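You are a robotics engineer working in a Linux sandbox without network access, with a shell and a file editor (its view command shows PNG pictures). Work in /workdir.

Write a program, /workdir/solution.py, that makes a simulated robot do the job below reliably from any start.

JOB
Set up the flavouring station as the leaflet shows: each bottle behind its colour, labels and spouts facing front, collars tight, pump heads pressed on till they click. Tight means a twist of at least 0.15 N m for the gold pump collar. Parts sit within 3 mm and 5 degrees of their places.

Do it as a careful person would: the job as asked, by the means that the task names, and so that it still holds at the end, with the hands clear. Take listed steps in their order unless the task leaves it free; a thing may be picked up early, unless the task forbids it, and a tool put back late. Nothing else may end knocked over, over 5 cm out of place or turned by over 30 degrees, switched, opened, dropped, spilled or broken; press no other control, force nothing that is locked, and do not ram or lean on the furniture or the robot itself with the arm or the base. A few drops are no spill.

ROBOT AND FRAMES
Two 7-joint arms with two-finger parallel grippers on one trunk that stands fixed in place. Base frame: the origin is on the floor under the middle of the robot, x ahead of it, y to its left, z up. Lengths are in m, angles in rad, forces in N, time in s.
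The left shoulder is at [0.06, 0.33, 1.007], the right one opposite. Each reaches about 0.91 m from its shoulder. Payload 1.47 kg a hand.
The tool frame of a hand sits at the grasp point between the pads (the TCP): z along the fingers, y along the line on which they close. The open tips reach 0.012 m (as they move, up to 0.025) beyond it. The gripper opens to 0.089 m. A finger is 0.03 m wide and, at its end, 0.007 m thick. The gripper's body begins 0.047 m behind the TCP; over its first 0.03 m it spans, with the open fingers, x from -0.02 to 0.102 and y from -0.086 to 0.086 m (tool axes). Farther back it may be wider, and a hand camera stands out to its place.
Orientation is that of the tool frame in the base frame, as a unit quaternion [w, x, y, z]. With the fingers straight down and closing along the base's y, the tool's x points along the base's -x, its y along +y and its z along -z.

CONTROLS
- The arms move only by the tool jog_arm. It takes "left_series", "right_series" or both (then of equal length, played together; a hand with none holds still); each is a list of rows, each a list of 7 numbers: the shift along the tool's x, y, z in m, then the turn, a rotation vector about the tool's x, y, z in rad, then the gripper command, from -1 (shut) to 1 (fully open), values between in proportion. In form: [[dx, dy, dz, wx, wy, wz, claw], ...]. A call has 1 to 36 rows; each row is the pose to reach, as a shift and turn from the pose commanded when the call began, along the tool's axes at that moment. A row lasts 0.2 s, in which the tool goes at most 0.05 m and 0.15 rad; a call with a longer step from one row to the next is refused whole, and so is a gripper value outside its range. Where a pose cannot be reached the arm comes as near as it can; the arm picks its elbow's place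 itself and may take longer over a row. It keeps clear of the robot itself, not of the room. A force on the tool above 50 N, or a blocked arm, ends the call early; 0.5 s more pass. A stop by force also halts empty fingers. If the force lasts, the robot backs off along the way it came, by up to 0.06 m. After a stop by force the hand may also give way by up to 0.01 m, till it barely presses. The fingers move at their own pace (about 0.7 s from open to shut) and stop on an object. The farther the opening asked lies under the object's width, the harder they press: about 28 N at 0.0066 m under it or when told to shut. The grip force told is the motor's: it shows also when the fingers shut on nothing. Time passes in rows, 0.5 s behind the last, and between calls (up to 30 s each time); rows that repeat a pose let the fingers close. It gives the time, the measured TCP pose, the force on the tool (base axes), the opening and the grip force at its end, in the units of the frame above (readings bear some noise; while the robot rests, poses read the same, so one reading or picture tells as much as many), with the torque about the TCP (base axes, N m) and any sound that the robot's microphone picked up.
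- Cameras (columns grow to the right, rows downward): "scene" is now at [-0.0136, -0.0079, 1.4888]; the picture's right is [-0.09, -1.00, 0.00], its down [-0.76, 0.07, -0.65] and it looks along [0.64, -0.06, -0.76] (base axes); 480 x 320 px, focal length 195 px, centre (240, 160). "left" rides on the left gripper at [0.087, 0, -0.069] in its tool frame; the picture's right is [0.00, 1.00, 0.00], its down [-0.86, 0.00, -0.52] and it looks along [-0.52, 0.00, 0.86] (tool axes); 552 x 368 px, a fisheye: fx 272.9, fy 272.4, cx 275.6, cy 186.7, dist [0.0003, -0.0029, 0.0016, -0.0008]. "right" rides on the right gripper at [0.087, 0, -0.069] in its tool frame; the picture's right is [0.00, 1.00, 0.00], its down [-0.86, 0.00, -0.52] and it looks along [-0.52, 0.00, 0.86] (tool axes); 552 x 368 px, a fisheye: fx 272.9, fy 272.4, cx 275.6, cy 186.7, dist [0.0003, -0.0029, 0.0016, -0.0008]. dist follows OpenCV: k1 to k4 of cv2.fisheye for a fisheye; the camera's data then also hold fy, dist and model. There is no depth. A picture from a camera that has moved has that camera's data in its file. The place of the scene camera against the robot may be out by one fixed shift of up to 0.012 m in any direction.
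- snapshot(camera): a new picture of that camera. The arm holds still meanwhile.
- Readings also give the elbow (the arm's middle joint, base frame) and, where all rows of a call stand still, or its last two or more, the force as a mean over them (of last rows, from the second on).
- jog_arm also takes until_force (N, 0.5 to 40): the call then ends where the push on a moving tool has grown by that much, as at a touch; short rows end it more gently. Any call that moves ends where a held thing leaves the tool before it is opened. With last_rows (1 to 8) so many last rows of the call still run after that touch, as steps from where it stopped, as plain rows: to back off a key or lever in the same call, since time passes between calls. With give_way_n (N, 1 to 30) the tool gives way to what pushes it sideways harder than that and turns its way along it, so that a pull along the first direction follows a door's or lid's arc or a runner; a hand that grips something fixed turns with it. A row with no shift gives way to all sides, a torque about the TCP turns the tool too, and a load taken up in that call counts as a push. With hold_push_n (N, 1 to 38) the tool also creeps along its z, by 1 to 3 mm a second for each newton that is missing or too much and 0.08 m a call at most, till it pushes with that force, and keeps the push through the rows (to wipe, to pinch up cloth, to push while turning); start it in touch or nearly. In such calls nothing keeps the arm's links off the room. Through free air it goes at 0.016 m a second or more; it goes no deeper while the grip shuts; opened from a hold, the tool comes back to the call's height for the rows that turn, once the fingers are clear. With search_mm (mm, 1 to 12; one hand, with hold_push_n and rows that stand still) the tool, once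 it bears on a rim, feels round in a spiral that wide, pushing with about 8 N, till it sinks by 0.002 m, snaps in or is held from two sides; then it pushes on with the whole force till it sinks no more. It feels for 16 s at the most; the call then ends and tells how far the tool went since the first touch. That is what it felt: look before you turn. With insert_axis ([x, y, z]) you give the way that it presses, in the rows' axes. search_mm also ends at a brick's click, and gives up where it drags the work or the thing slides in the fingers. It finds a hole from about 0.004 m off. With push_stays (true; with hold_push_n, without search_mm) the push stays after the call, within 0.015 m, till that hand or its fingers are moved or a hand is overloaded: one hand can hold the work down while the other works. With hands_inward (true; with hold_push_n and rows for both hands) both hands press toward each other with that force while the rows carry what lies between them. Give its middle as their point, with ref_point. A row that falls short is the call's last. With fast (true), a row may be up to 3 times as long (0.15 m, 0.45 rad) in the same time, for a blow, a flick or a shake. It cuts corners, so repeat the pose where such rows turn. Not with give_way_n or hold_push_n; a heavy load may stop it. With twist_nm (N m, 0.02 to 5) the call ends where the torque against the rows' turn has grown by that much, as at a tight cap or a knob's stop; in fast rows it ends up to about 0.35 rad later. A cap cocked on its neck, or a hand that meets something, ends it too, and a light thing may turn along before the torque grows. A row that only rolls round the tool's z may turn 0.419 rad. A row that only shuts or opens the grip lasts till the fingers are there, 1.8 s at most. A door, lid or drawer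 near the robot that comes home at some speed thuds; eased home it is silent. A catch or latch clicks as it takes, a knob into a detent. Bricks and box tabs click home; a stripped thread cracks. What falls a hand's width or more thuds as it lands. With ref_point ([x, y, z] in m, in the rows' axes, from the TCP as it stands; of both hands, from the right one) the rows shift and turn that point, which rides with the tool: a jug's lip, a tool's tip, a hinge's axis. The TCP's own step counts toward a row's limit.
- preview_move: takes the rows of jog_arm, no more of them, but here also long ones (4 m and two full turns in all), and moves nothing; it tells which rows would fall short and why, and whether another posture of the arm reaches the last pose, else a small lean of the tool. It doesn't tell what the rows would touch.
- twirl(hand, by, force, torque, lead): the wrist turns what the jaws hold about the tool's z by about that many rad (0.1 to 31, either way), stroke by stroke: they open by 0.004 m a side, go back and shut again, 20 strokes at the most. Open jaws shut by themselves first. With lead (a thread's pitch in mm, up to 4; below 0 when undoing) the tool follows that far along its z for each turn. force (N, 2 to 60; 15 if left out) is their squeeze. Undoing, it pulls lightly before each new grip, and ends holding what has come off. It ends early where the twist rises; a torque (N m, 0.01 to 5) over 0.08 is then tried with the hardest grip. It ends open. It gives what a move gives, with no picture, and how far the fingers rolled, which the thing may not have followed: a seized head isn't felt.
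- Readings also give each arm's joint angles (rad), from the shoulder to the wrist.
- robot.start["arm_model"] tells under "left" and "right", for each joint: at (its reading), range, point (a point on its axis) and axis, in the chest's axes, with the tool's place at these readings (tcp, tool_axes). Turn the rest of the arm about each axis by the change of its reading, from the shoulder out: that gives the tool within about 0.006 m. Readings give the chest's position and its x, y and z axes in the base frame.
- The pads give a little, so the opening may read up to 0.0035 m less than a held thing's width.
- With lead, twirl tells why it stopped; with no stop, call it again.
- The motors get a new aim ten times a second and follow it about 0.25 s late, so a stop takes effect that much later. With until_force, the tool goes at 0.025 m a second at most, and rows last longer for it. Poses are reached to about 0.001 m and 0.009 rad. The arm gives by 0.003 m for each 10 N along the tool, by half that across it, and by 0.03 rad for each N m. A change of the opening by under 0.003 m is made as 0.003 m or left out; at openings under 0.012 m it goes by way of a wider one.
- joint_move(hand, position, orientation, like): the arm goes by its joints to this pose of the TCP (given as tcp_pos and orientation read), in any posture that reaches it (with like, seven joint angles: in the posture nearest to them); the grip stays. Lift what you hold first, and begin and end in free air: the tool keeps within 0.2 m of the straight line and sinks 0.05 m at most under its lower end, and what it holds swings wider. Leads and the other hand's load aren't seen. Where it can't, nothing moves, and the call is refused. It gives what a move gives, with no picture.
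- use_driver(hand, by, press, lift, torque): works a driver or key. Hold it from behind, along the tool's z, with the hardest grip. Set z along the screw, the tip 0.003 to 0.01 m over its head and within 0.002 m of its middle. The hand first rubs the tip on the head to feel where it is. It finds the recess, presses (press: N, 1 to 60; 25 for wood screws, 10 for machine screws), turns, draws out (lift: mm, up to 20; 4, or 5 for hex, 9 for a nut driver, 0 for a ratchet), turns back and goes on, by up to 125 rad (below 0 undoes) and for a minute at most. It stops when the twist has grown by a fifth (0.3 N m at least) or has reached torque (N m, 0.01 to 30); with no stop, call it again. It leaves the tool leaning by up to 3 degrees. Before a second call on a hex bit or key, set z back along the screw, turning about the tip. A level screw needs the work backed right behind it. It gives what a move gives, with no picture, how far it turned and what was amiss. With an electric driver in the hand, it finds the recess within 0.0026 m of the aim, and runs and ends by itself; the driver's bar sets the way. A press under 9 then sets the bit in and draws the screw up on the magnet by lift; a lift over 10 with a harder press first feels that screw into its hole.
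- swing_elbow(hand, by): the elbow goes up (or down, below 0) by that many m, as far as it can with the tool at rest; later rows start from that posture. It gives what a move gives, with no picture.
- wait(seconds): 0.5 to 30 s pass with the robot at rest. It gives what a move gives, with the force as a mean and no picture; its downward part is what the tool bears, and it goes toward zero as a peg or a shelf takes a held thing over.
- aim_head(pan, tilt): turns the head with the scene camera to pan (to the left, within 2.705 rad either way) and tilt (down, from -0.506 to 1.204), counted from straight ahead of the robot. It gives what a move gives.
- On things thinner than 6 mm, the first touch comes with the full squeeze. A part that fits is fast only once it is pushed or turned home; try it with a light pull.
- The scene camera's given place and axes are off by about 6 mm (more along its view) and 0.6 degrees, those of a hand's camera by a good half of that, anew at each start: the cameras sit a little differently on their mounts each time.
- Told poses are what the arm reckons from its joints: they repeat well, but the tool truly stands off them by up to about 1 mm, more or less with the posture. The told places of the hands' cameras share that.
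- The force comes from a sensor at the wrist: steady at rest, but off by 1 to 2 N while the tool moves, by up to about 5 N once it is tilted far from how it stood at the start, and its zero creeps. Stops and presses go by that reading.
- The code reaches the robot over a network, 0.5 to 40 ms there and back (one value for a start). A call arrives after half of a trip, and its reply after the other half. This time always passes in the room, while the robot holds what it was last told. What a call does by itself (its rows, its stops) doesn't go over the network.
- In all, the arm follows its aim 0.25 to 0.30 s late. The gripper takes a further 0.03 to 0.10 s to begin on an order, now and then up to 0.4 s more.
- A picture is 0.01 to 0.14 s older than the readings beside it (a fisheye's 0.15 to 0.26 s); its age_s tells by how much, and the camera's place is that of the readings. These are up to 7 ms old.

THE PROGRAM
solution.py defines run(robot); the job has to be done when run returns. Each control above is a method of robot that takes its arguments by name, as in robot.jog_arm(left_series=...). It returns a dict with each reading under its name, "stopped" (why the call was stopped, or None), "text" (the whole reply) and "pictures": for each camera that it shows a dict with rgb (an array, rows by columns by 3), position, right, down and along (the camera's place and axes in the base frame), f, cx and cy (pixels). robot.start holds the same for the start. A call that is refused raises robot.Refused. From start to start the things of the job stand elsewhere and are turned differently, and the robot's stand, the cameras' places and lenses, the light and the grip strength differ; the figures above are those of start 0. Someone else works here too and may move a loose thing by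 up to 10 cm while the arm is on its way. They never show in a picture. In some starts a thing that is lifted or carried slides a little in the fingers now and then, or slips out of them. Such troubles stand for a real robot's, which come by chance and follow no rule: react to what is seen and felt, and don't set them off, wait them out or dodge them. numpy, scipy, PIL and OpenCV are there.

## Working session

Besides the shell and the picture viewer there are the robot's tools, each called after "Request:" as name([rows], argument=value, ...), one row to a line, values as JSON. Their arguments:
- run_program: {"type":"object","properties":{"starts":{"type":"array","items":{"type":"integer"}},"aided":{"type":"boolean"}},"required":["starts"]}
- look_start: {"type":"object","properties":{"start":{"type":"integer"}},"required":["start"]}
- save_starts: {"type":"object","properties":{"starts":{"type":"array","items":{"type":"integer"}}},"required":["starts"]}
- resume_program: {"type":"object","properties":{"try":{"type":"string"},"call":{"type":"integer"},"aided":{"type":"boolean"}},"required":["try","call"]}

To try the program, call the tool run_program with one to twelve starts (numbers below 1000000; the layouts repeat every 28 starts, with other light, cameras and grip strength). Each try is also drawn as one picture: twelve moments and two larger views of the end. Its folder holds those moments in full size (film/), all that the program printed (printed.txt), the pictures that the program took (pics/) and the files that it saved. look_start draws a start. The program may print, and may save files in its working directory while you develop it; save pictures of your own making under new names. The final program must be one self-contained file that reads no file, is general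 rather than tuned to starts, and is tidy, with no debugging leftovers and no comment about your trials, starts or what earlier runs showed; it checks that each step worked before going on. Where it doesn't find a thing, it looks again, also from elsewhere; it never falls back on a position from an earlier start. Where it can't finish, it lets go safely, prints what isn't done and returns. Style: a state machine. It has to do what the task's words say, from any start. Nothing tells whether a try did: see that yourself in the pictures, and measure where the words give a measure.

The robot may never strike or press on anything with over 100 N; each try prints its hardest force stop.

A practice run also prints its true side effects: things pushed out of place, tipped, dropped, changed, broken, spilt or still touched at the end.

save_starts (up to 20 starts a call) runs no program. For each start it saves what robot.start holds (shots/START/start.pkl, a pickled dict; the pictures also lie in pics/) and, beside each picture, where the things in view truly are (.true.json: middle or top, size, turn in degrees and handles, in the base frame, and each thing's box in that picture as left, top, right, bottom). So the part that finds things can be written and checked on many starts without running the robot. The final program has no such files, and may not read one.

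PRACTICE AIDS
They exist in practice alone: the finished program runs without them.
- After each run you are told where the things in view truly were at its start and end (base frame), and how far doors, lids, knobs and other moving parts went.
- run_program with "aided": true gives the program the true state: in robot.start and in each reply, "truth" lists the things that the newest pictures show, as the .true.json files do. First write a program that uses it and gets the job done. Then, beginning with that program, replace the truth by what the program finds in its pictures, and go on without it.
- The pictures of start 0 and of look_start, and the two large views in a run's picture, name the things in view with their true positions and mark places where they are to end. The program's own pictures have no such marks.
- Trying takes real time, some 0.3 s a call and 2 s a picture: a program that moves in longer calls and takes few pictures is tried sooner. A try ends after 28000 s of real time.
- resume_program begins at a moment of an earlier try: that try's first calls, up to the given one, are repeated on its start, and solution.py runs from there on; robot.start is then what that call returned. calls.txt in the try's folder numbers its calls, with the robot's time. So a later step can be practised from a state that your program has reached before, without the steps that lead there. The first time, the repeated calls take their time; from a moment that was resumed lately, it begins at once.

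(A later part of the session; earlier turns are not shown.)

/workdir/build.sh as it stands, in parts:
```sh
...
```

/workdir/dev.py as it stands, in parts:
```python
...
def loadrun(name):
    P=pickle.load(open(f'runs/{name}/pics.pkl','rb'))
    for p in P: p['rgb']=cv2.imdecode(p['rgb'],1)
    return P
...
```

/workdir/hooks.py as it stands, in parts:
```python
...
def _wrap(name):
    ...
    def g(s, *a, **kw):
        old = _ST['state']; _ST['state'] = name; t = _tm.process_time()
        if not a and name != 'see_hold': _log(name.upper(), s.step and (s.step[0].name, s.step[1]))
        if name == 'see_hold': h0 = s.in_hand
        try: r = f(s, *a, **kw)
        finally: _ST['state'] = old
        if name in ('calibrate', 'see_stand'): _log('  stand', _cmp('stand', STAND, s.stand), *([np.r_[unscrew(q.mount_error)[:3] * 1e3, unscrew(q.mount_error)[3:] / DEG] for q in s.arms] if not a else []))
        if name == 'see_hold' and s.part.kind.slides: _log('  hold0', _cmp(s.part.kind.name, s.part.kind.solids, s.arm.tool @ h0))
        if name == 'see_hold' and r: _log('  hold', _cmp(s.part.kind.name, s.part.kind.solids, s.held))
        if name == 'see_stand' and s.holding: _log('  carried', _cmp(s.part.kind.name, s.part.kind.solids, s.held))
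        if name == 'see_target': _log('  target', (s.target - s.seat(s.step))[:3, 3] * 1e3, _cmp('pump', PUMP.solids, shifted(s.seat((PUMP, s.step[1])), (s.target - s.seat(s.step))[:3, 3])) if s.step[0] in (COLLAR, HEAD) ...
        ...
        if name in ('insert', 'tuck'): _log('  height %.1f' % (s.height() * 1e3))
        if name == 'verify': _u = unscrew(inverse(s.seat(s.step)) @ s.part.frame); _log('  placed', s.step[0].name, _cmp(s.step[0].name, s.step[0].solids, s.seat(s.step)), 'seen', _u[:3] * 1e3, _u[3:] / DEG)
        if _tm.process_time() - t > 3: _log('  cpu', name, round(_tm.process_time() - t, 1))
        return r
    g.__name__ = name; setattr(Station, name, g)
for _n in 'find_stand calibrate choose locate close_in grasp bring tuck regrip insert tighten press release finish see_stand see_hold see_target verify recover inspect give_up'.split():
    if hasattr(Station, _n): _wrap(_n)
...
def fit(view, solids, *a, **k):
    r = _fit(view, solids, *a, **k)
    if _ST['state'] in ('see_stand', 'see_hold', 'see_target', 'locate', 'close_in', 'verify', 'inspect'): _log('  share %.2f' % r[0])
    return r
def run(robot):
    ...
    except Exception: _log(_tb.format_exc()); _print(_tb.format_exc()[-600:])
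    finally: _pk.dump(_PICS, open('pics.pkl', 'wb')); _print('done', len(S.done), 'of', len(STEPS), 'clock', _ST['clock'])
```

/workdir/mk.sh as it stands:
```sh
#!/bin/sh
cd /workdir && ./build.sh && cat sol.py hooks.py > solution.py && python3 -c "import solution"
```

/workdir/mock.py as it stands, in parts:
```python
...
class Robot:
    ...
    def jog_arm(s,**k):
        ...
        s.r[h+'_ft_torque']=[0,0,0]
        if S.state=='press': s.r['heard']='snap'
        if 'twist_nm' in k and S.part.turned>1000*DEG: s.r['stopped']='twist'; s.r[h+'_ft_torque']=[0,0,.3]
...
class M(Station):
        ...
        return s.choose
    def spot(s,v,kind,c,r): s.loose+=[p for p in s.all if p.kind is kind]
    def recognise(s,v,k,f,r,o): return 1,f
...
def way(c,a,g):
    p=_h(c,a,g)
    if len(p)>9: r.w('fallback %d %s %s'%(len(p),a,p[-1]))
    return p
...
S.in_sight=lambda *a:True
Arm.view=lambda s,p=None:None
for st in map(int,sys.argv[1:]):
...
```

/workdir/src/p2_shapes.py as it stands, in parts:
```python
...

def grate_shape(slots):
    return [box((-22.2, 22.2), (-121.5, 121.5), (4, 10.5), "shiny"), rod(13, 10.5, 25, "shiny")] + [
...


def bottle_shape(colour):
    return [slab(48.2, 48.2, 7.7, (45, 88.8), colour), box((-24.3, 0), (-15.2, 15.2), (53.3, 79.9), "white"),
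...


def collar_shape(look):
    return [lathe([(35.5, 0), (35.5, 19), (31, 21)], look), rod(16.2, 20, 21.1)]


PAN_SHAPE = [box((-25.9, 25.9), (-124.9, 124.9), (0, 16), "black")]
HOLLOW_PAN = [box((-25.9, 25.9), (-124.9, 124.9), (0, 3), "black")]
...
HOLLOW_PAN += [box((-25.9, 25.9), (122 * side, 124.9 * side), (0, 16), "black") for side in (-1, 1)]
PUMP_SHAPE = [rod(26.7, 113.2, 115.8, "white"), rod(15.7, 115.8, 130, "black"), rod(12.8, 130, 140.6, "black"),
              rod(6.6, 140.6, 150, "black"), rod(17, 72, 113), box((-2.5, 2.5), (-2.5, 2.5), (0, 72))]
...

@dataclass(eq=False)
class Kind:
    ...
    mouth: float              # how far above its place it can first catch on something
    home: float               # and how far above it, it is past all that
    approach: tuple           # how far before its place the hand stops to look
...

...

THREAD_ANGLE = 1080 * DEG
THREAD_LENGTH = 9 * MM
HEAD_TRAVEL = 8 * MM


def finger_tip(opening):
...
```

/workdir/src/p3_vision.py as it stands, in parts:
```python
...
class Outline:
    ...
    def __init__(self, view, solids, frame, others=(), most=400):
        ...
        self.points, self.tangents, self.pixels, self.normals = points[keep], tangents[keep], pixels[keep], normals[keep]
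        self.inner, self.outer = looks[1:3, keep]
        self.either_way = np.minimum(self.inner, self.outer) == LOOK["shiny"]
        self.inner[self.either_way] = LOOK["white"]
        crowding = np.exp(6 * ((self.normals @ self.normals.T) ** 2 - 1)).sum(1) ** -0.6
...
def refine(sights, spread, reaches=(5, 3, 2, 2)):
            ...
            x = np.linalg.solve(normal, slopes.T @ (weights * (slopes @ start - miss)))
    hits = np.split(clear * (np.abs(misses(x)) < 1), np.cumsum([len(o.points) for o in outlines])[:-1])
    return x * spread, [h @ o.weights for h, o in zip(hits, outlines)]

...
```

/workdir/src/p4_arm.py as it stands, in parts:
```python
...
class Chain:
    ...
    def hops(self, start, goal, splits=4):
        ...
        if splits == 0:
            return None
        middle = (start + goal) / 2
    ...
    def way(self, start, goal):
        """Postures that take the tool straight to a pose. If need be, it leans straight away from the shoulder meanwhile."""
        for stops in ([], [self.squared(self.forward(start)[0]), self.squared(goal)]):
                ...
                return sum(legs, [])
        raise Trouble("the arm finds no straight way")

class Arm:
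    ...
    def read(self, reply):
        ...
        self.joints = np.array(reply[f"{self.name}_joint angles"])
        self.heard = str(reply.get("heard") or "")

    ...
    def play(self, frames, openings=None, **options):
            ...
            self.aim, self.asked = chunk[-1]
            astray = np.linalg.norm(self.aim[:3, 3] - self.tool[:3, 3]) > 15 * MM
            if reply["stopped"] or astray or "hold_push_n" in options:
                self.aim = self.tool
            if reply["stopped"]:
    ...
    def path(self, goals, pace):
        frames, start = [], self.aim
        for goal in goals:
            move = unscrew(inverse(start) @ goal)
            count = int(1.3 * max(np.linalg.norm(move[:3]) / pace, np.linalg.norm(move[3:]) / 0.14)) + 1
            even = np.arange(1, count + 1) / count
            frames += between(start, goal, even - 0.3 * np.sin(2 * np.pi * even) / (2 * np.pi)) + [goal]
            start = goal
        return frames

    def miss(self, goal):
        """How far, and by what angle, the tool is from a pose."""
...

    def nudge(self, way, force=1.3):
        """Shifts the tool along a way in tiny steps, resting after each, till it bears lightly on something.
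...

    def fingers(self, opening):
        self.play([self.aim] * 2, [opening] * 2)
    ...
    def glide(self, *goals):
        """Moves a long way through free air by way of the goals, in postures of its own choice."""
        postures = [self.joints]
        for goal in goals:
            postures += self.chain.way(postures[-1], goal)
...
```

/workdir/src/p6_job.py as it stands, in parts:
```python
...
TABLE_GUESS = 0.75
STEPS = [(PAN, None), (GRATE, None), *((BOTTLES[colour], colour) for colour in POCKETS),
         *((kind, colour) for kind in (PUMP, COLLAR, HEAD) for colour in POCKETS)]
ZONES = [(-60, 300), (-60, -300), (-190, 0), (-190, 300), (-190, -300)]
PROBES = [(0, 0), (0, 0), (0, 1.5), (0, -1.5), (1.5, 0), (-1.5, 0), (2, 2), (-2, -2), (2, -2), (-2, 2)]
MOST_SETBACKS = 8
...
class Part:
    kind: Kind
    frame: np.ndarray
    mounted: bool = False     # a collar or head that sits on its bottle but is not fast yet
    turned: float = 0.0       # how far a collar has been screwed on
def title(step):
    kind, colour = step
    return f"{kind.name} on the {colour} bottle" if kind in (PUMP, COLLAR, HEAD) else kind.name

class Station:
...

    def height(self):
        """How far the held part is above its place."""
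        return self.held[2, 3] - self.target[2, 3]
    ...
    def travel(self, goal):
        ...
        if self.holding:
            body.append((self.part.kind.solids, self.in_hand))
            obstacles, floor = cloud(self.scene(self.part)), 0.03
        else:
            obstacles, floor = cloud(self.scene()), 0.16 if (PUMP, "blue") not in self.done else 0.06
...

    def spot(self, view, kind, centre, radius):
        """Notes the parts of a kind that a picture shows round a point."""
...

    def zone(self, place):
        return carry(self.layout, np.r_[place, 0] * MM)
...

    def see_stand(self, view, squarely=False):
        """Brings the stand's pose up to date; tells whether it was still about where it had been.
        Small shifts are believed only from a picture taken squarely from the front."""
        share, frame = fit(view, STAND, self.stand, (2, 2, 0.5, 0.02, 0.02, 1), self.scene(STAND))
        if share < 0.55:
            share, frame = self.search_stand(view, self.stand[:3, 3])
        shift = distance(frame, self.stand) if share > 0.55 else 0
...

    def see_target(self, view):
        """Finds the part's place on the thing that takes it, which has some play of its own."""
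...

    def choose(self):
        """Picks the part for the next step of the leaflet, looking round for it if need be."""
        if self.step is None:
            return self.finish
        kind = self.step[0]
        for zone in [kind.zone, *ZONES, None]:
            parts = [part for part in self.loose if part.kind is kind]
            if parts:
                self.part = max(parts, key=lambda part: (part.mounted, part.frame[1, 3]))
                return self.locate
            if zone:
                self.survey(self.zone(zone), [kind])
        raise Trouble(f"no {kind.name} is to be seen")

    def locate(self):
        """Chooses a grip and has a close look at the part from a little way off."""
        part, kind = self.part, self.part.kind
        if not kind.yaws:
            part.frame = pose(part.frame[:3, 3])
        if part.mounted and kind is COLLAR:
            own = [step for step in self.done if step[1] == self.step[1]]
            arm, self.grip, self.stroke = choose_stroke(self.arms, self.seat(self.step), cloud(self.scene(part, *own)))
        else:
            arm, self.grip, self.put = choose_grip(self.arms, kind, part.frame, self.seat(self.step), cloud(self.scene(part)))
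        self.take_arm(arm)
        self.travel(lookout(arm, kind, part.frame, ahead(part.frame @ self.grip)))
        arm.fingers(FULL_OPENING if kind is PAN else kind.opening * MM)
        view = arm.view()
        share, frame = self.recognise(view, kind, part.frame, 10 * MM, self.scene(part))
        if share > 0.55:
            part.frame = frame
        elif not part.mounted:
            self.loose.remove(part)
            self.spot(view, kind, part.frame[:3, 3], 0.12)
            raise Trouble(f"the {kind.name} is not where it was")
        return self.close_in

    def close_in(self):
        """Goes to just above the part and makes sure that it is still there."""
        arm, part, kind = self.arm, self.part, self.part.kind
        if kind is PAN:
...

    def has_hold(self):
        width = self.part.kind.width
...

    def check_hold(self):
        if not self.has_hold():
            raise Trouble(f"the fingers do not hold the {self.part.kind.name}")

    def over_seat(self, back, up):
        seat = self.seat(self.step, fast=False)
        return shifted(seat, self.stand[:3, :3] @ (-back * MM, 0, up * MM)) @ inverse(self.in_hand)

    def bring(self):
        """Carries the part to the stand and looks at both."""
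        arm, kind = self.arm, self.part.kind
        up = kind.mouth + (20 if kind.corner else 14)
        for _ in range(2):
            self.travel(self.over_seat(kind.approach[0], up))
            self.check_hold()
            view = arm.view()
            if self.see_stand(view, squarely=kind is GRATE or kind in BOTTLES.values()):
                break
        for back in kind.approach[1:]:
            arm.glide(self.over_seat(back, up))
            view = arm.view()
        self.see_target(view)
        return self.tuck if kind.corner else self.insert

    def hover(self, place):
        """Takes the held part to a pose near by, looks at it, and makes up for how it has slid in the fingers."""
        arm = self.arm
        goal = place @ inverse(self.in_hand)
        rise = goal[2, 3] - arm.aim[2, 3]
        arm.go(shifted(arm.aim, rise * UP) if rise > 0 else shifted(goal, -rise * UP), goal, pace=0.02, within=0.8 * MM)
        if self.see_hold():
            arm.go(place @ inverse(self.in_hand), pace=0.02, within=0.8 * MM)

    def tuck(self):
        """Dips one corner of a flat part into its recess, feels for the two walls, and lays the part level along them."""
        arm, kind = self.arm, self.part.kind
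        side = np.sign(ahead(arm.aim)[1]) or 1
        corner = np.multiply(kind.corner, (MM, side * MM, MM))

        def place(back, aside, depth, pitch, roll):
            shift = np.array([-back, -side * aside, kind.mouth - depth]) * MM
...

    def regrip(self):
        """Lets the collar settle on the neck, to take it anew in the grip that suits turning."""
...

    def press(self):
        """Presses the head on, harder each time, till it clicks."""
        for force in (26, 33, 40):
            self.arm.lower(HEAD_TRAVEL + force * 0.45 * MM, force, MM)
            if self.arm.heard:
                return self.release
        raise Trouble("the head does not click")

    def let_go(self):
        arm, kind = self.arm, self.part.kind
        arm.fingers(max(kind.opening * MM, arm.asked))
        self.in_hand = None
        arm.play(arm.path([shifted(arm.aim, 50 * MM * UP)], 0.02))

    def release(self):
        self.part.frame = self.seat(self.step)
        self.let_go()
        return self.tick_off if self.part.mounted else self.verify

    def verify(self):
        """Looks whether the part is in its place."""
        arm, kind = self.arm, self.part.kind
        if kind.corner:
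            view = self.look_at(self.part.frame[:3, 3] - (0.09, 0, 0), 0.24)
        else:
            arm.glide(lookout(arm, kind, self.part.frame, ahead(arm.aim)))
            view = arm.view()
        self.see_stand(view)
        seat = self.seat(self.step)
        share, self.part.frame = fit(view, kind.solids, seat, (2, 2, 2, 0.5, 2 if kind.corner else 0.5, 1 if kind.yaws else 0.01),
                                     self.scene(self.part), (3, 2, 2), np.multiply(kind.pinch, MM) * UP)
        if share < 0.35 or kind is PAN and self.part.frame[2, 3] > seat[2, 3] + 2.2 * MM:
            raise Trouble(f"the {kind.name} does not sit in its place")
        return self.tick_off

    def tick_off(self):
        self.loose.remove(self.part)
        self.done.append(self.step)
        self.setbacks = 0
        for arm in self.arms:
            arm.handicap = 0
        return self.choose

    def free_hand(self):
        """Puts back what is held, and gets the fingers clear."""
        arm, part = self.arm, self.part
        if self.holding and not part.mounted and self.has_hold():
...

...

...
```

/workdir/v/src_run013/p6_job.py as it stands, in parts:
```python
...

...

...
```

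```bash
cd /workdir && cat > an4.py <<'E'
import re,sys,glob,numpy as np
np.set_printoptions(precision=2,suppress=True,linewidth=200)
def vec(l): return np.array(re.search(r'\[([^\]]*)\]',l).group(1).split(),float)
D={}
for f in sum((sorted(glob.glob('runs/%s_*/log.txt'%a)) for a in sys.argv[1:]),[]):
    st=None; sh=[]
    for l in open(f):
        m=re.match(r"([A-Z_]+) \('([a-z ]+)'",l)
        if m: st=m.group(1); kind=m.group(2).split()[-1]; sh=[]; continue
        w=l.split()[0] if l.split() else ''
        if w=='share': sh.append(float(l.split()[1]))
        if w in('part','seen') and '[' in l and sh:
            e=vec(l); s=max(sh[-5:]) if kind=='grate' else sh[-1]
            if kind=='head' and np.abs(e).max()>30: e=e*0
            D.setdefault((kind,st),[]).append((s,np.abs(e[:2]).max(),f[5:16]))
for k,v in D.items():
    s=np.array([a[0] for a in v]); e=np.array([a[1] for a in v])
    print(k,len(v),'share pct',np.percentile(s,[0,5,20,50]),'err pct',np.percentile(e,[50,90,100]),[(a[0],a[1],a[2][:3]+a[2][9:]) for a in v if a[1]>2.5][:8])
E
python3 an4.py 015 016 | sed 's/np.float64//g'
```

```text
('pan', 'LOCATE') 40 share pct [0.6  0.7  0.8  0.85] err pct [1.65 4.01 6.7 ] [(0.92, (4.5), '0157/'), (0.97, (4.0), '0157/'), (0.94, (3.5), '0163/'), (0.93, (6.7), '01632'), (0.83, (3.0), '01632'), (0.81, (2.9), '01633'), (0.61, (3.5), '01647'), (0.91, (2.8), '01648')]
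('pan', 'CLOSE_IN') 37 share pct [0.25 0.4  0.58 0.94] err pct [ 1.4   3.86 30.2 ] [(0.45, (3.7), '0157/'), (0.72, (3.3), '0163/'), (0.58, (6.7), '01632'), (0.42, (3.0), '01632'), (0.31, (30.2), '01641'), (0.94, (3.5), '01647'), (0.59, (3.5), '01648'), (0.44, (4.1), '01648')]
('grate', 'LOCATE') 62 share pct [0.55 0.79 0.82 0.88] err pct [0.6  1.48 9.7 ] [(0.79, (9.7), '01529'), (0.87, (8.8), '01633'), (0.64, (6.0), '01644'), (0.78, (6.7), '0167/')]
('grate', 'CLOSE_IN') 51 share pct [0.27 0.67 0.77 0.81] err pct [0.6 1.7 8.8] [(0.81, (2.6), '0153/'), (0.73, (8.8), '01633'), (0.64, (6.0), '01644')]
('bottle', 'LOCATE') 61 share pct [0.84 0.86 0.93 0.97] err pct [0.9 1.5 1.8] []
('bottle', 'CLOSE_IN') 40 share pct [0.64 0.74 0.87 0.96] err pct [1.   1.41 2.7 ] [(0.96, (2.7), '01654')]
('pump', 'LOCATE') 33 share pct [0.79 0.82 0.85 0.9 ] err pct [0.6 1.2 1.5] []
('pump', 'CLOSE_IN') 33 share pct [0.58 0.73 0.77 0.83] err pct [0.5 1.1 1.8] []
('collar', 'LOCATE') 64 share pct [0.67 0.72 0.8  0.94] err pct [0.6  1.17 1.7 ] []
('collar', 'CLOSE_IN') 64 share pct [0.6  0.72 0.78 0.85] err pct [0.9 1.4 1.9] []
('head', 'LOCATE') 44 share pct [0.19 0.22 0.29 0.88] err pct [0.   0.84 1.2 ] []
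('head', 'CLOSE_IN') 40 share pct [0.18 0.24 0.35 0.8 ] err pct [0.   0.91 1.5 ] []
```

```bash
cd /workdir && cat > t25.py <<'E'
from t23 import *
ims=[]
for run in ('016_start32','016_start41'):
    P=loadrun(run)
    for i,p in enumerate(P):
        if p['tag'] in('locate','close_in') and p['part'][0]=='drip pan':
            v=pview(p); T=[t for t in p['truth'] if 'drip pan' in t['name']][0]; F=tpose(T); St=station(p)
            others=St.scene(St.part)
            sh,G=fit(v,PAN.solids,F,(2,2,.5,.1,.1,1),others,middle=(0,0,.008))
            print(run,i,p['tag'],'%.2f'%sh,(G-F)[:3,3]*1e3,(p['part'][1]-F)[:3,3]*1e3)
            if (run,i) in (('016_start32',13),('016_start32',14),('016_start41',10),('016_start41',11)): ims.append(draw(v,[(PAN.solids,inverse(v.camera)@F,[(s,inverse(v.camera)@f) for s,f in others])],f=1.3 and 1))
cv2.imwrite('v/a.png',grid(ims,2))
E
python3 t25.py
```

```text
016_start32 10 locate 0.98 [0.6 0.2 0.4] [ 0.7  1.1 -0.7]
016_start32 11 close_in 0.70 [-1.  -0.6 -0.3] [-26.3  13.   -0.1]
016_start32 12 locate 0.90 [ 1.4  1.  -0.9] [-26.3  13.   -0.1]
016_start32 13 locate 0.91 [1.1 1.5 0.1] [ 1.1 -6.4 -0. ]
016_start32 14 close_in 0.78 [ 2.2  1.7 -2.4] [ 1.  -6.7  0.2]
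016_start32 20 locate 0.82 [ 0.9 -3.1  0.4] [-5.8 -8.8 -7.9]
016_start32 21 close_in 0.58 [-0.3  0.   0.2] [-0.7  1.6 -8.6]
016_start32 22 locate 0.78 [ 0.2 -3.3  0.3] [-0.7  1.6 -8.6]
016_start32 23 close_in 0.69 [-0.5  0.   0.8] [-0.4  1.3 -9.4]
016_start32 28 locate 0.93 [1.6 1.  0.5] [-5.1  4.4 -4. ]
016_start32 29 close_in 0.66 [-0.2  0.   0.9] [ 1.3  3.  -3.8]
016_start41 10 locate 0.91 [-0.4  0.9  0.7] [ 0.1  0.5 -0.3]
016_start41 11 close_in 0.99 [-0.2 -1.5  1. ] [-0.4  0.8  0.4]
016_start41 15 locate 0.80 [-0.8  1.8  0.3] [-0.2 -0.5  1.1]
016_start41 16 close_in 0.05 [-0.1 -0.   0.1] [30.2 -1.7  1.3]
016_start41 17 locate 0.88 [0.2 1.5 0.5] [30.2 -1.7  1.3]
016_start41 18 locate 0.84 [ 0.7 -0.1  0. ] [0.3 1.6 0.6]
016_start41 19 close_in 0.48 [0.2 0.8 0. ] [ 0.7 -0.3  0.5]
```

View /workdir/v/a.png

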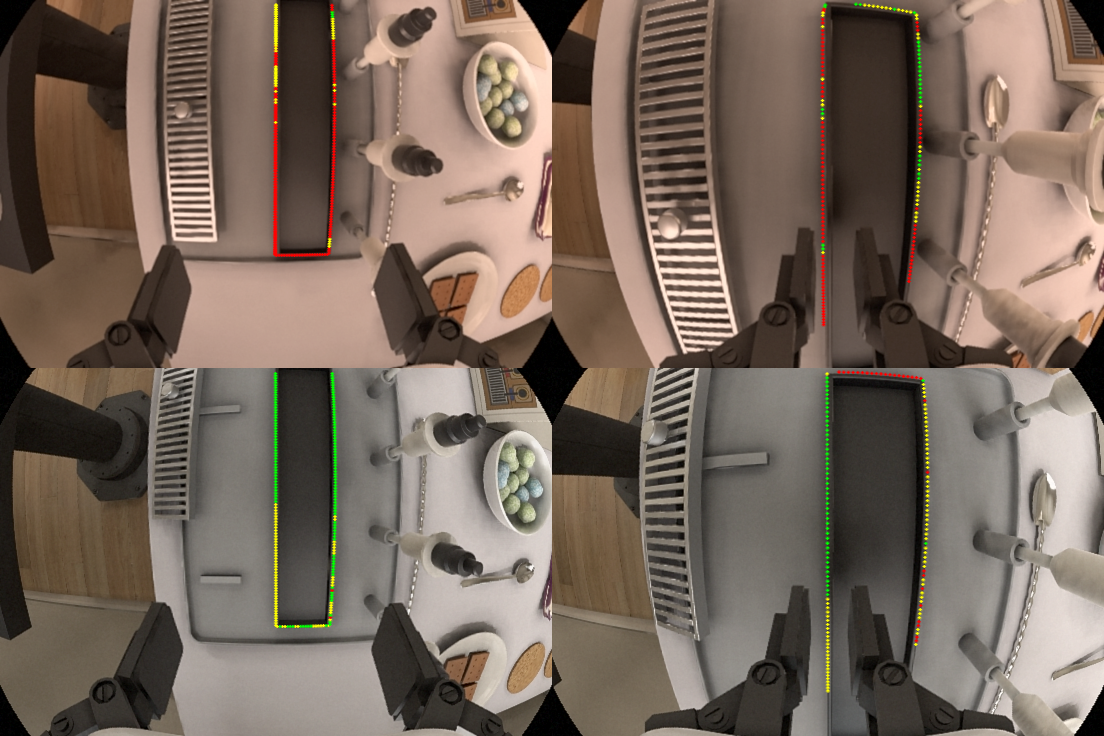

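```bash
cd /workdir && cat > /tmp/ed1.py <<'E'
import re
def sub(path, old, new):
    s=open(path).read(); assert s.count(old)==1, (path, old, s.count(old)); open(path,'w').write(s.replace(old,new))
def between(path, a, b, new):
    s=open(path).read(); i=s.index(a); j=s.index(b,i) if b else len(s); open(path,'w').write(s[:i]+new+s[j:])
E
cat > /tmp/e2.py <<'E'
exec(open('/tmp/ed1.py').read())
p='src/p2_shapes.py'
between(p,'def grate_shape(slots):','def bottle_shape','')
between(p,'def collar_shape(look):','PAN_SHAPE =','')
sub(p,'PUMP_SHAPE = [','''GRATE_SHAPE = [box((-22.2, 22.2), (-121.5, 121.5), (4, 10.5), "shiny"), rod(13, 10.5, 25, "shiny")]
GRATE_SHAPE += [box((-19.3, 19.3), (8 * k + 1.8, 8 * k + 6.2), (9, 10.55), "black") for k in range(-15, 15)]
COLLAR_SHAPE = [lathe([(35.5, 0), (35.5, 19), (31, 21)], "gold"), rod(16.2, 20, 21.1)]
PUMP_SHAPE = [''')
between(p,'    home: float ','THREAD_ANGLE =','''    home: float               # how far above its place it may seem to stop, as it can slide in the fingers
    approach: tuple           # how far before its place the hand stops to look
    standoff: tuple           # how far back and up from the grasp, and at what tilt, the hand looks at it
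    zone: tuple               # where, from the stand, it is looked for first
    slant: float = 0          # how far back the camera must stay to see its sides
    sure: float = 0.5         # the share of its edges that a close look must find
    leans: tuple = (0,)       # by which the hand may lean toward the robot as it takes the part
    lift: tuple = (0, 0, 25)  # the way out of its tray or rack
    rests: float = 4          # height of its foot over the table as it waits
    afar: list = None         # its shape for the first search
    corner: tuple = None      # of a flat part that goes into a recess


PAN = Kind("drip pan", PAN_SHAPE, 3, 18, (-24.5, 0, 8), (-90, 90), (-32.3, 12), 7, 1.8, (75,), (60, 130, 20), (-110, -300),
           sure=0.72, leans=(0, 8, 16), lift=(-15, 0, 25), corner=(25.9, 124.9))
GRATE = Kind("grate", GRATE_SHAPE, 14, 34, (0, 0, 13), tuple(range(-45, 46, 5)), (-32.3, 16), 12, 3, (62,), (50, 75, 20),
             (-200, -270), rests=11, afar=[box((-22, 22), (-121, 121), (4, 10.5), "ribbed")], corner=(22, 121))
BOTTLES = {colour: Kind(f"{colour} bottle", bottle_shape(colour), 48, 57, (0, 0, 76), (0,), (38, 12), 34, 28, (60,),
                        (120, 65, 35), (-60, 300), slant=120) for colour in POCKETS}
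PUMP = Kind("pump", PUMP_SHAPE, 16, 40, (0, 0, 118.5), (), (38, 24), 112, 24, (60,), (45, 50, 25), (-30, -300),
            lift=(0, 0, 60))
COLLAR = Kind("collar", COLLAR_SHAPE, 35, 48, (0, 0, 8.5), (), (38, 131), 43, 19, (100, 40), (45, 50, 20), (-140, 300))
HEAD = Kind("head", HEAD_SHAPE, 24, 38, (0, 0, 4), tuple(range(-15, 16, 5)), (38, 171), 3, 19, (100, 40), (60, 50, 20),
            (-170, 300))

''')
sub(p,'HEAD_TRAVEL = 8 * MM\n','HEAD_TRAVEL = 8 * MM\nHEAD_HEIGHT = 22 * MM\n')

p='src/p3_vision.py'
sub(p,'''        self.inner, self.outer = looks[1:3, keep]
''','''        self.inner, self.outer = looks[1:3, keep]
        self.leeway = np.clip(0.7 * MM * view.focal[0] / ranges[keep], 1, 2)
''')
sub(p,'''    hits = np.split(clear * (np.abs(misses(x)) < 1), np.cumsum([len(o.points) for o in outlines])[:-1])
''','''    close = np.abs(misses(x)) < np.concatenate([o.leeway for o in outlines])
    hits = np.split(clear * close, np.cumsum([len(o.points) for o in outlines])[:-1])
''')

p='src/p4_arm.py'
sub(p,'''        """Postures that take the tool straight to a pose. If need be, it leans straight away from the shoulder meanwhile."""''',
'''        """Postures that take the tool straight to a pose, or None.
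        If need be, the tool leans straight away from the shoulder meanwhile."""''')
sub(p,'''        raise Trouble("the arm finds no straight way")''','''        return None''')
sub(p,'''        self.heard = str(reply.get("heard") or "")''','''        self.clicked = any(sound in str(reply.get("heard")) for sound in ("snap", "click"))''')
sub(p,'''            astray = np.linalg.norm(self.aim[:3, 3] - self.tool[:3, 3]) > 15 * MM
            if reply["stopped"] or astray or "hold_push_n" in options:
''','''            if reply["stopped"] or not options and distance(self.aim, self.tool) > 15 * MM:
''')
between(p,'    def nudge(self','    def fingers(self','''    def ease(self):
        """Takes the pressure off what the tool has been pressed down on."""
        self.play(self.path([shifted(self.aim, (self.tool[2, 3] - self.aim[2, 3]) * UP)], 0.01), until_force=40)

    def rest(self):
        """The force on the tool as it stands still."""
        self.play([self.aim] * 3)
        return self.force

    def nudge(self, direction, most, force=1.3):
        """Shifts the tool in tiny steps, resting after each, till it bears lightly on something.
        Gives how many mm it went, or None if it met nothing."""
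        start, idle = self.aim, self.rest()
        for way in np.arange(0.7, most, 0.7):
            self.play([shifted(start, way * MM * direction)] * 4)
            if (idle - self.force) @ direction > force:
                return way
        return None

''')
between(p,'        postures = [self.joints]\n        for goal in goals:',None,'''        for goal in goals:
            postures = self.chain.way(self.joints, goal)
            if postures is None:
                self.go(goal)
                continue
            for joints in postures[:-1]:
                self.hop(self.chain.forward(joints)[0], joints)
            self.hop(goal, postures[-1])
''')

p='src/p6_job.py'
between(p,'PROBES = ','@dataclass','''PROBES = [(0, 0), (2, 0), (-2, 0), (0, 2), (0, -2), (3, 3), (-3, -3), (3, -3), (-3, 3)]
NEAREST = 0.37       # nothing nearer to the robot than this lies on the table
SLIDE = 16 * MM      # how far a carried part may slide down in the fingers unnoticed
MOST_SETBACKS = 8
TIGHT = 0.24


''')
sub(p,'''    frame: np.ndarray
    mounted''','''    frame: np.ndarray
    mounted''')
sub(p,'''    def height(self):
''','''    def missing(self, kind):
        """How many parts of a kind are still needed but not known."""
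        return sum(step[0] is kind and step not in self.done for step in STEPS) - sum(p.kind is kind for p in self.loose)

    def height(self):
''')
sub(p,'''            body.append((self.part.kind.solids, self.in_hand))
            obstacles, floor = cloud(self.scene(self.part)), 0.03
''','''            body.append((self.part.kind.solids, self.in_hand @ pose(-SLIDE * UP)))
            obstacles, floor = cloud(self.scene(self.part)), 0.02
''')
between(p,'    def spot(self','    def zone(self','''    def spot(self, view, kind, centre):
        """Notes the parts of a kind that a picture shows round a point."""
        centre = np.r_[centre[:2], self.stand[2, 3] + kind.rests * MM]
        yaws = ((-15, 15) if kind is GRATE else (0,)) if kind.yaws else ()
        taken = [self.seat(step) for step in self.done if step[0] is kind]
        found = [self.recognise(view, kind, frame, 4 * MM, [])
                 for frame in search(view, kind.afar or kind.solids, centre, 0.21, yaws, 7 if kind in SETS else 4)
                 if frame[0, 3] > NEAREST and all(distance(frame, seat) > 0.045 for seat in taken)]
        for share, frame in sorted(found, key=by_first, reverse=True):
            known = [part.frame for part in self.loose if part.kind is kind]
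            if share > 0.6 and self.missing(kind) and all(distance(frame, other) > 0.022 for other in known):
                self.loose.append(Part(kind, frame))

    def look_at(self, centre, away=0.34, shift=(0, 0, 0)):
        """A picture of a point from above, or from as far toward a shifted place as the arm allows."""
        tool = self.arm.facing(centre, away)
        tools = [shifted(tool, np.multiply(shift, share * MM)) for share in (1, 0.7, 0.4)]
        self.travel(next((other for other in tools if self.arm.slack(other) > 10 * MM), tool))
        self.arm.fingers(FULL_OPENING)
        return self.arm.view()

    def survey(self, centre, kinds):
        """Looks round a point for the missing parts of some kinds, from two places if need be."""
        self.take_arm(self.arms[0 if centre[1] > 0 else 1])
        for shift in ((-kinds[0].slant, 0, 0), (-40, -110 * self.arm.side, 0)):
            if any(map(self.missing, kinds)):
                view = self.look_at(centre, shift=shift)
                for kind in filter(self.missing, kinds):
                    self.spot(view, kind, centre)

''')
sub(p,'''STEPS = [(PAN, None), (GRATE, None), *((BOTTLES[colour], colour) for colour in POCKETS),
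         *((kind, colour) for kind in (PUMP, COLLAR, HEAD) for colour in POCKETS)]''','''SETS = (PUMP, COLLAR, HEAD)
STEPS = [(PAN, None), (GRATE, None), *((BOTTLES[colour], colour) for colour in POCKETS),
         *((kind, colour) for kind in SETS for colour in POCKETS)]''')
sub(p,'if kind in (PUMP, COLLAR, HEAD) else kind.name','if kind in SETS else kind.name')
between(p,'    def see_stand(self','    def see_target(self','''    def see_stand(self, view):
        """How sure it is that the stand is about where it was, and its pose in a picture."""
        share, frame = fit(view, STAND, self.stand, (2, 2, 0.5, 0.02, 0.02, 1), self.scene(STAND))
        return share, frame

    def note_stand(self, frame):
        self.stand = pose(np.r_[frame[:2, 3], self.stand[2, 3]], turn(z=heading(frame)))

    def check_stand(self):
        """Looks at the stand from the front, and searches for it if it has been moved."""
        view = self.look_at(carry(self.stand, (-0.02, 0, 0.02)), 0.3)
        share, frame = self.see_stand(view)
        if share < 0.6:
            share, frame = self.search_stand(view, self.stand[:3, 3])
        if share > 0.7 and distance(frame, self.stand) > 2 * MM:
            self.note_stand(frame)

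''')
sub(p,'''        share, frame = fit(view, STAND, self.stand, (2, 2, 0.5, 0.02, 0.02, 1), self.scene(STAND))
        return share, frame
''','''        return fit(view, STAND, self.stand, (2, 2, 0.5, 0.02, 0.02, 1), self.scene(STAND))
''')
between(p,'    def choose(self):','    def has_hold(self):','''    def choose(self):
        """Picks the part for the next step of the leaflet, looking round for it if need be."""
        self.part = None
        if self.step is None:
            return self.finish
        kind = self.step[0]
        for zone in [kind.zone, *ZONES, None]:
            parts = [part for part in self.loose if part.kind is kind]
            if parts:
                self.part = max(parts, key=lambda part: (part.mounted, part.frame[1, 3]))
                return self.push if self.part.mounted and kind is HEAD else self.locate
            if zone:
                self.survey(self.zone(zone), [kind])
        print(f"no {kind.name} is to be seen")
        return self.give_up

    def locate(self):
        """Chooses a grip and has a close look at the part from a little way off."""
        part, kind = self.part, self.part.kind
        if not kind.yaws:
            part.frame = pose(part.frame[:3, 3])
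        if part.mounted:
            own = [step for step in self.done if step[1] == self.step[1]]
            arm, self.grip, self.stroke = choose_stroke(self.arms, self.seat(self.step), cloud(self.scene(part, *own)))
        else:
            arm, self.grip, self.put = choose_grip(self.arms, kind, part.frame, self.seat(self.step), cloud(self.scene(part)))
        self.take_arm(arm)
        self.travel(lookout(arm, kind, part.frame, ahead(part.frame @ self.grip)))
        arm.fingers(FULL_OPENING if kind is PAN else kind.opening * MM)
        share, frame = self.recognise(arm.view(), kind, part.frame, (4 if kind is PAN else 10) * MM, self.scene(part))
        if share > 0.55:
            part.frame = frame
        elif share < 0.35 or not part.mounted:
            part.mounted = False
            raise Trouble(f"the {kind.name} is not where it was")
        return self.close_in

    def close_in(self):
        """Goes to just above the part and makes sure that it is still there."""
        arm, part, kind = self.arm, self.part, self.part.kind
        if kind is PAN:
            arm.fingers(kind.opening * MM)
        top = cloud([(kind.solids, part.frame)])[:, 2].max() - pinch_point(kind, part.frame)[2]
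        arm.glide(shifted(part.frame @ self.grip, (top + (32 if part.mounted else 12) * MM) * UP))
        view, others = arm.view(), self.scene(part)
        if in_sight(view, kind.solids, part.frame, others):
            share, frame = fit(view, kind.solids, part.frame, (2, 2, 0.5, 0.1, 0.1, 1 if kind.yaws else 0.01), others,
                               (6, 4, 3, 2), np.multiply(kind.pinch, MM) * UP)
            if share < max(kind.sure - 0.1 * self.setbacks, 0.35) and not part.mounted:
                raise Trouble(f"the {kind.name} has been moved")
            if share > 0.65 and kind is not GRATE:
                part.frame = frame
        return self.grasp

    def grasp(self):
        arm, part, kind = self.arm, self.part, self.part.kind
        tool = part.frame @ self.grip
        arm.go(shifted(tool, (arm.aim[2, 3] - tool[2, 3] - 4 * MM) * UP), within=MM)
        if arm.lower(arm.aim[2, 3] - tool[2, 3], 6, 4 * MM) and arm.tool[2, 3] > tool[2, 3] + 3 * MM:
            raise Trouble(f"the fingers met something on the way to the {kind.name}")
        if part.mounted:
            return self.tighten
        arm.fingers(SHUT)
        self.check_hold()
        between_pads = carry(inverse(arm.tool), pinch_point(kind, part.frame)) * (1, 0, 1)
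        self.in_hand = pose(between_pads, self.put[:3, :3].T) @ pose(np.multiply(kind.pinch, -MM))
        lift = np.multiply(kind.lift, MM)
        arm.go(shifted(arm.aim, 8 * MM * UP), shifted(arm.aim, lift), pace=0.015)
        self.check_hold()
        return self.bring

''')
between(p,'    def has_hold(self):','    def regrip(self):','''    def check_hold(self):
        kind = self.part.kind
        if not max(kind.width - 4.5, 1) < self.arm.opening / MM < kind.width + 3:
            raise Trouble(f"the fingers do not hold the {kind.name}")

    def over_seat(self, back, up):
        seat = self.seat(self.step, fast=False)
        return shifted(seat, self.stand[:3, :3] @ (-back * MM, 0, up * MM)) @ inverse(self.in_hand)

    def bring(self):
        """Carries the part to the stand and looks at its place."""
        arm, kind = self.arm, self.part.kind
        self.travel(self.over_seat(kind.approach[0], kind.mouth + (20 if kind.corner else 24)))
        self.check_hold()
        view = arm.view()
        share, frame = self.see_stand(view)
        if share < 0.35 and not self.setbacks:
            raise Trouble("the stand is not where it was")
        if share > 0.65 and kind in BOTTLES.values():
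            self.note_stand(frame)
        for back in kind.approach[1:]:
            arm.glide(self.over_seat(back, kind.mouth + 14))
            view = arm.view()
        self.see_target(view)
        return self.tuck if kind.corner else self.insert

    def hover(self, place):
        """Takes the held part to a pose near by, keeping to the higher of the two levels."""
        arm = self.arm
        goal = place @ inverse(self.in_hand)
        rise = goal[2, 3] - arm.aim[2, 3]
        arm.go(shifted(arm.aim, rise * UP) if rise > 0 else shifted(goal, -rise * UP), goal, pace=0.02, within=0.8 * MM)
        self.check_hold()

    def dip(self, forward, aside):
        """Dips a near corner of a flat part into its recess, some mm off the two walls, feels for these,
        and lays the part level along them. Tells whether it went in."""
        arm, kind = self.arm, self.part.kind
        side = np.sign(ahead(arm.aim)[1]) or 1
        corner = np.array([-kind.corner[0], side * kind.corner[1], 0]) * MM

        def place(forward, aside, depth, pitch, roll):
            shift = np.array([forward, -side * aside, kind.mouth - depth]) * MM
            return self.target @ pose(shift) @ pivot(corner, turn(y=-pitch * DEG) @ turn(x=-side * roll * DEG))

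        def jams(*stage):
            return arm.feel([place(*stage) @ inverse(self.in_hand)], 7, MM) or arm.rest()[2] > idle[2] + 2
        self.hover(place(forward, aside, -14, 10, 2.2))
        idle = arm.rest()
        way = not jams(forward, aside, 3.5, 10, 2.2) and arm.nudge(side * self.target[:3, 1], 2 * aside + 2)
        if not way:
            return False
        aside -= way - 0.7
        way = not jams(forward, aside, 3.5, 10, 0) and arm.nudge(-self.target[:3, 0], 2 * forward + 2)
        if not way or jams(forward - way, aside, 3.5, 0, 0):
            return False
        arm.feel([place(forward - way + 0.7, aside + 0.5, depth, 0, 0) @ inverse(self.in_hand)
                  for depth in (4, kind.mouth + 3)], 4, MM)
        return self.height() < kind.home * MM

    def tuck(self):
        if self.dip(3.5, 5) or self.dip(5.5, 9):
            return self.release
        raise Trouble(f"the {self.part.kind.name} does not go into its place")

    def takes_stem(self):
        """Presses lightly on the head; tells whether it sinks onto the pump's stem."""
        before = self.height()
        self.arm.lower(19 * MM, 26, MM)
        return self.arm.clicked or before - self.height() > 1.8 * MM

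    def insert(self):
        """Lowers the part into its place; where it catches, lifts it a little and tries round about."""
        arm, kind = self.arm, self.part.kind
        clear = (kind.mouth + 24) * MM
        for x, y in PROBES:
            self.hover(shifted(self.target, (x * MM, y * MM, clear)))
            if self.height() < 35 * MM or not arm.lower(self.height() - 22 * MM, 3.5, 3 * MM):
                arm.lower(self.height() + 6 * MM, 3.5, 1.5 * MM)
            self.check_hold()
            clear = self.height() + 6 * MM
            if self.height() < kind.home * MM and (kind is not HEAD or self.takes_stem()):
                self.part.mounted = kind in (COLLAR, HEAD)
                self.part.frame = self.target
                return {COLLAR: self.regrip, HEAD: self.press}.get(kind, self.release)
        raise Trouble(f"the {kind.name} catches {self.height() / MM:.0f} mm above its place")

''')
between(p,'    def press(self):','    def let_go(self):','''    def press(self):
        """Presses the head on with the fingers that hold it."""
        arm = self.arm
        for _ in range(3):
            if not arm.clicked:
                arm.lower(8 * MM, 30, MM)
        clicked = arm.clicked
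        arm.ease()
        if clicked:
            return self.release
        self.let_go()
        return self.push

    def push(self):
        """Presses on the top of a head with shut fingers, till it clicks or is found to be down."""
        arm = self.arm
        top = pose(self.target[:2, 3].tolist() + [self.seat(self.step)[2, 3] + HEAD_HEIGHT], (self.target @ self.put)[:3, :3])
        down = top @ pose((14.5 * MM, 0, 2.1 * MM - finger_tip(SHUT)))
        self.travel(shifted(down, 35 * MM * UP))
        arm.fingers(SHUT)
        arm.go(shifted(down, 22 * MM * UP), within=MM)
        if not arm.lower(28 * MM, 3.5, 1.5 * MM):
            self.part.mounted = False
            raise Trouble("the head is not on the pump")
        for _ in range(6):
            if not arm.clicked and arm.force[2] < 45:
                arm.lower(10 * MM, 30, MM)
        home = arm.clicked or arm.tool[2, 3] < down[2, 3] + 2 * MM
        arm.ease()
        arm.go(shifted(arm.aim, 30 * MM * UP))
        if not home:
            raise Trouble("the head does not click")
        return self.tick_off

''')
between(p,'    def verify(self):','    def give_up(self):','''    def verify(self):
        """Looks whether the part is in its place; in doubt, from other sides too."""
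        arm, kind, seat = self.arm, self.part.kind, self.seat(self.step)
        others, direction = self.scene(self.part), ahead(arm.aim)
        for aside in (0, 1, -1):
            if kind.corner:
                view = self.look_at(seat[:3, 3] - (0.09, 0, 0), 0.24, (0, 60 * aside, 0))
                share, frame = fit(view, kind.solids, seat, (2, 2, 2, 0.5, 2, 1), others, (3, 2, 2))
            else:
                self.travel(lookout(arm, kind, seat, turn(z=20 * aside * DEG) @ direction))
                share, frame = self.recognise(arm.view(), kind, seat, 3 * MM, others)
            if share > 0.45 and distance(frame, seat) < 7 * MM and lean(frame) < 5 * DEG:
                return self.tick_off
        raise Trouble(f"the {kind.name} does not sit in its place")

    def tick_off(self):
        self.loose.remove(self.part)
        self.done.append(self.step)
        self.setbacks = 0
        for arm in self.arms:
            arm.handicap = 0
        return self.choose

    def free_hand(self):
        """Puts back what is held, or notes where it was lost, and gets the fingers clear."""
        arm, part = self.arm, self.part
        if self.holding and not part.mounted:
            arm.rest()
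            if arm.opening < MM:
                part.frame = self.held
            else:
                tool, lift = part.frame @ self.grip, np.multiply(part.kind.lift, MM)
                arm.play(arm.path([shifted(arm.aim, (arm.tool[2, 3] - arm.aim[2, 3] + 15 * MM) * UP)], 0.01))
                self.travel(shifted(tool, lift + SLIDE * UP))
                arm.feel([shifted(tool, way) for way in (lift, 8 * MM * UP, -6 * MM * UP)], 3.5, 2 * MM)
        if part:
            self.let_go()

    def recover(self):
        """Takes up the step afresh, with a new look at the stand and for the part."""
        if self.layout is None:
            return self.find_stand
        part = self.part
        self.arm.handicap += 10 * (self.setbacks > 2)
        self.free_hand()
        self.part = None
        self.check_stand()
        if part in self.loose and not part.mounted:
            self.loose.remove(part)
            self.survey(np.r_[part.frame[:2, 3], self.stand[2, 3]], [part.kind])
        return self.choose

''')
E
python3 /tmp/e2.py && ./build.sh && python3 -c "import sol" && python3 - <<'E'
exec(open('/tmp/ed1.py').read())
p='hooks.py'
between(p,"        if not a and name != 'see_hold'","        try: r =","        if not a: _log(name.upper(), s.step and (s.step[0].name, s.step[1]))\n")
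between(p,"        if name in ('calibrate', 'see_stand')","        if name == 'see_stand' and s.holding","""        if name in ('calibrate', 'check_stand', 'note_stand'): _log('  stand', _cmp('stand', STAND, s.stand), *([np.r_[unscrew(q.mount_error)[:3] * 1e3, unscrew(q.mount_error)[3:] / DEG] for q in s.arms] if name == 'calibrate' else []))
        if name == 'survey': _log('  known', [(q.kind.name[:6], (q.frame[:2, 3] * 1e3).round().tolist()) for q in s.loose if q.kind in a[1]])
        if name == 'dip': _log('  dip', r, 'height %.1f' % (s.height() * 1e3))
        if name == 'takes_stem': _log('  takes', r, 'height %.1f' % (s.height() * 1e3))
""")
between(p,"        if name == 'verify':","        if _tm.process_time() - t > 3","        if name == 'verify': _log('  placed', s.step[0].name, _cmp(s.step[0].name, s.step[0].solids, s.seat(s.step)))\n")
sub(p,"see_stand see_hold see_target verify recover inspect give_up","see_stand note_stand check_stand survey dip takes_stem push see_target verify recover give_up")
sub(p,"('see_stand', 'see_hold', 'see_target', 'locate', 'close_in', 'verify', 'inspect')","('see_stand', 'see_target', 'locate', 'close_in', 'verify')")
sub(p,"    finally: _pk.dump(_PICS, open('pics.pkl', 'wb')); _print(","    finally: [_pk.dump(_PICS[i:i + 60], open('pics%d.pkl' % (i // 60), 'wb')) for i in range(0, len(_PICS), 60)]; _print(")
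sub('dev.py',"    P=pickle.load(open(f'runs/{name}/pics.pkl','rb'))\n","    import glob\n    P=sum((pickle.load(open(f,'rb')) for f in sorted(glob.glob(f'runs/{name}/pics*.pkl'))),[])\n")
p='mock.py'
between(p,"    def spot(s,v","    tl=[]","""    def spot(s,v,kind,c): s.loose+=[p for p in s.all if p.kind is kind]
    def recognise(s,v,k,f,r,o): return 1,f
    def takes_stem(s): Station.takes_stem(s); return True
""")
sub(p,"    if len(p)>9:","    if p is None: r.w('noway %s'%g[:3,3])\n    elif len(p)>9:")
sub(p,"if S.state=='press': s.r['heard']='snap'","if S.state=='press' and len(S.done)!=15 or S.state=='push' and k.get('until_force')==30: s.r['heard']='snap'\n        if S.state=='push' and k.get('until_force')==3.5: s.r['stopped']='touch'")
sub(p,"Arm.view=lambda","Arm.nudge=lambda s,d,most:(s.play([shifted(s.aim,d*(most/2)*MM)]),most/2)[1]\nArm.view=lambda")
E
(python3 mock.py 0 1 2 3 > /tmp/m1.txt 2>&1 &) ; python3 mock.py 4 5 6 7 2>&1 | cut -c1-220; sleep 20; cut -c1-220 /tmp/m1.txt
```

```text
4 [0.64 0.06] gt 0 done 18 calls 733 hops 268 elbow out 0.13 r20 r15 l20 l20 l20 l20 l20 r25 r20 r20 l20 l20/100 l15 l20/100 l15 l20/100 l20 r20/100 l15 l15 l15 l20
5 [0.69 0.1 ] gt 0 done 18 calls 750 hops 285 elbow out 0.14 r21 r15 l20 l20 l20 l20 l20 l30 r30 r25 l20 l20/100 l20 l20/100 l20 l20/100 l20 r30/100 l20 l20 l20 l25
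6 [0.74 0.06] gt 0 done 18 calls 888 hops 302 elbow out 0.21 r25 r20 l20 l25 l30 l40 l40 r40 r35 r30 l20 l30/95 l25 l30/50 l30 l40/50 l35 r35/90 l25 l25 l30 l40
7 [0.74 0.01] gt 17 done 18 calls 945 hops 324 elbow out 0.21 r21 r25 l20 l30 l35 l50 r45 r35 r30 r25 l25 l30/90 l30 l30/40 l35 r35/45 l45 r30/90 l25 l30 l40 l45
0 [ 0.64 -0.1 ] gt 0 done 18 calls 777 hops 294 elbow out 0.18 r20 r15 l20 l20 l30 r20 r20 r20 r20 r20 l15 l20/100 l20 r20/100 l25 r20/100 r20 r20/100 l15 l20 r20 r20
1 [0.64 0.06] gt 0 done 18 calls 762 hops 279 elbow out 0.13 r21 r10 l20 l20 l20 l20 l20 r25 r20 r20 l15 l20/100 l15 l20/100 l15 l20/100 l15 r20/100 l15 l15 l15 l20
2 [ 0.64 -0.1 ] gt 0 done 18 calls 766 hops 301 elbow out 0.18 r20 r15 l20 l20 l30 r20 r20 r20 r20 r20 l15 l20/100 l20 r20/100 l25 r20/100 r20 r20/100 l15 l20 r20 r20
3 [0.74 0.06] gt 0 done 18 calls 883 hops 302 elbow out 0.21 r26 r20 l20 l25 l30 l40 l45 r40 r35 r30 l20 l30/95 l25 l30/50 l30 l40/50 l35 r35/90 l25 l25 l30 l40
```

```bash
cd /workdir && sed -i 's/ \* UP)\], 0.01), until_force=40)/ * UP)], 0.01))/' src/p4_arm.py && ./build.sh && cat > t26.py <<'E'
from t23 import *
np.set_printoptions(precision=2)
D={}
for f in sorted(glob.glob('runs/01[56]*/pics.pkl')):
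    P=loadrun(f.split('/')[1])
    for i,p in enumerate(P):
        if not p['part'] or p['tag'] not in('close_in','verify'): continue
        St=station(p); v=pview(p); K=KINDS[p['part'][0]]; k=K.name.split()[-1]; F=p['part'][1]; others=St.scene(St.part)
        if p['tag']=='close_in':
            e=err(p,K.name,K.solids,F)
            if e is None or np.abs(e[:3]).max()>4 and k!='head': continue
            for nm,d in (('here',(0,0,0)),('x',(.025,0,0)),('y',(0,.03,0)),('-y',(0,-.03,0))):
                G=shifted(F,d)
                if not in_sight(v,K.solids,G,others): continue
                sh,H=fit(v,K.solids,G,(2,2,.5,.1,.1,1 if K.yaws else .01),others,(6,4,3,2),np.multiply(K.pinch,MM)*UP)
                e=err(p,K.name,K.solids,H)
                D.setdefault((k,nm),[]).append((sh,np.abs(e[:2]).max() if nm=='here' else 0))
        else:
            seat=St.seat(St.step)
            sh,H=fit(v,K.solids,seat,(2,2,2,.5,2,1),others,(3,2,2)) if K.corner else St.recognise(v,K,seat,3*MM,others)
            e=err(p,K.name,K.solids,seat)
            D.setdefault((k,'verify',bool(np.abs(e[:3]).max()<2.5)),[]).append((sh,distance(H,seat)*1e3))
for k,v in sorted(D.items(),key=str):
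    v=np.array(v); print(k,len(v),'share',np.percentile(v[:,0],[0,10,50,90,100]),'err',np.percentile(v[:,1],[50,90,100]))
E
time python3 t26.py
```

```text
('bottle', '-y') 18 share [0.05 0.16 0.27 0.56 0.57] err [0. 0. 0.]
('bottle', 'here') 13 share [0.68 0.8  0.96 1.   1.  ] err [0.76 1.74 2.71]
('bottle', 'verify', True) 8 share [0.58 0.59 0.75 0.85 0.85] err [1.   2.02 2.3 ]
('bottle', 'x') 4 share [0.   0.   0.01 0.21 0.3 ] err [0. 0. 0.]
('bottle', 'y') 26 share [0.   0.   0.15 0.25 0.4 ] err [0. 0. 0.]
('grate', '-y') 39 share [0.17 0.46 0.54 0.7  0.74] err [0. 0. 0.]
('grate', 'here') 39 share [0.75 0.76 0.82 0.93 0.96] err [1.76 2.69 3.56]
('grate', 'verify', False) 3 share [0.92 0.93 0.97 0.97 0.97] err [3.84 4.36 4.49]
('grate', 'verify', True) 2 share [0.97 0.97 0.98 0.98 0.98] err [3.72 3.93 3.99]
('grate', 'x') 39 share [0.11 0.12 0.24 0.27 0.29] err [0. 0. 0.]
('grate', 'y') 39 share [0.45 0.56 0.67 0.73 0.77] err [0. 0. 0.]
('pan', '-y') 16 share [0.41 0.51 0.69 0.72 0.74] err [0. 0. 0.]
('pan', 'here') 16 share [0.53 0.68 1.   1.   1.  ] err [1.17 1.71 2.13]
('pan', 'verify', False) 11 share [0.24 0.26 0.65 0.97 0.97] err [3.05 4.53 4.81]
('pan', 'verify', True) 5 share [0.84 0.85 0.86 0.96 0.98] err [2.88 3.4  3.71]
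('pan', 'x') 16 share [0.04 0.05 0.19 0.34 0.69] err [0. 0. 0.]
('pan', 'y') 16 share [0.26 0.35 0.93 1.   1.  ] err [0. 0. 0.]
real	0m20.232s
user	0m19.036s
sys	0m0.379s
```

```bash
cd /workdir && sed -i 's/sure=0.72/sure=0.78/; s/slant=120) for colour/slant=120, sure=0.6) for colour/' src/p2_shapes.py && ./mk.sh && python3 -c "import ast;ast.parse(open('solution.py').read())" && cp -r src v/src_run017
```

```text
(no output)
```

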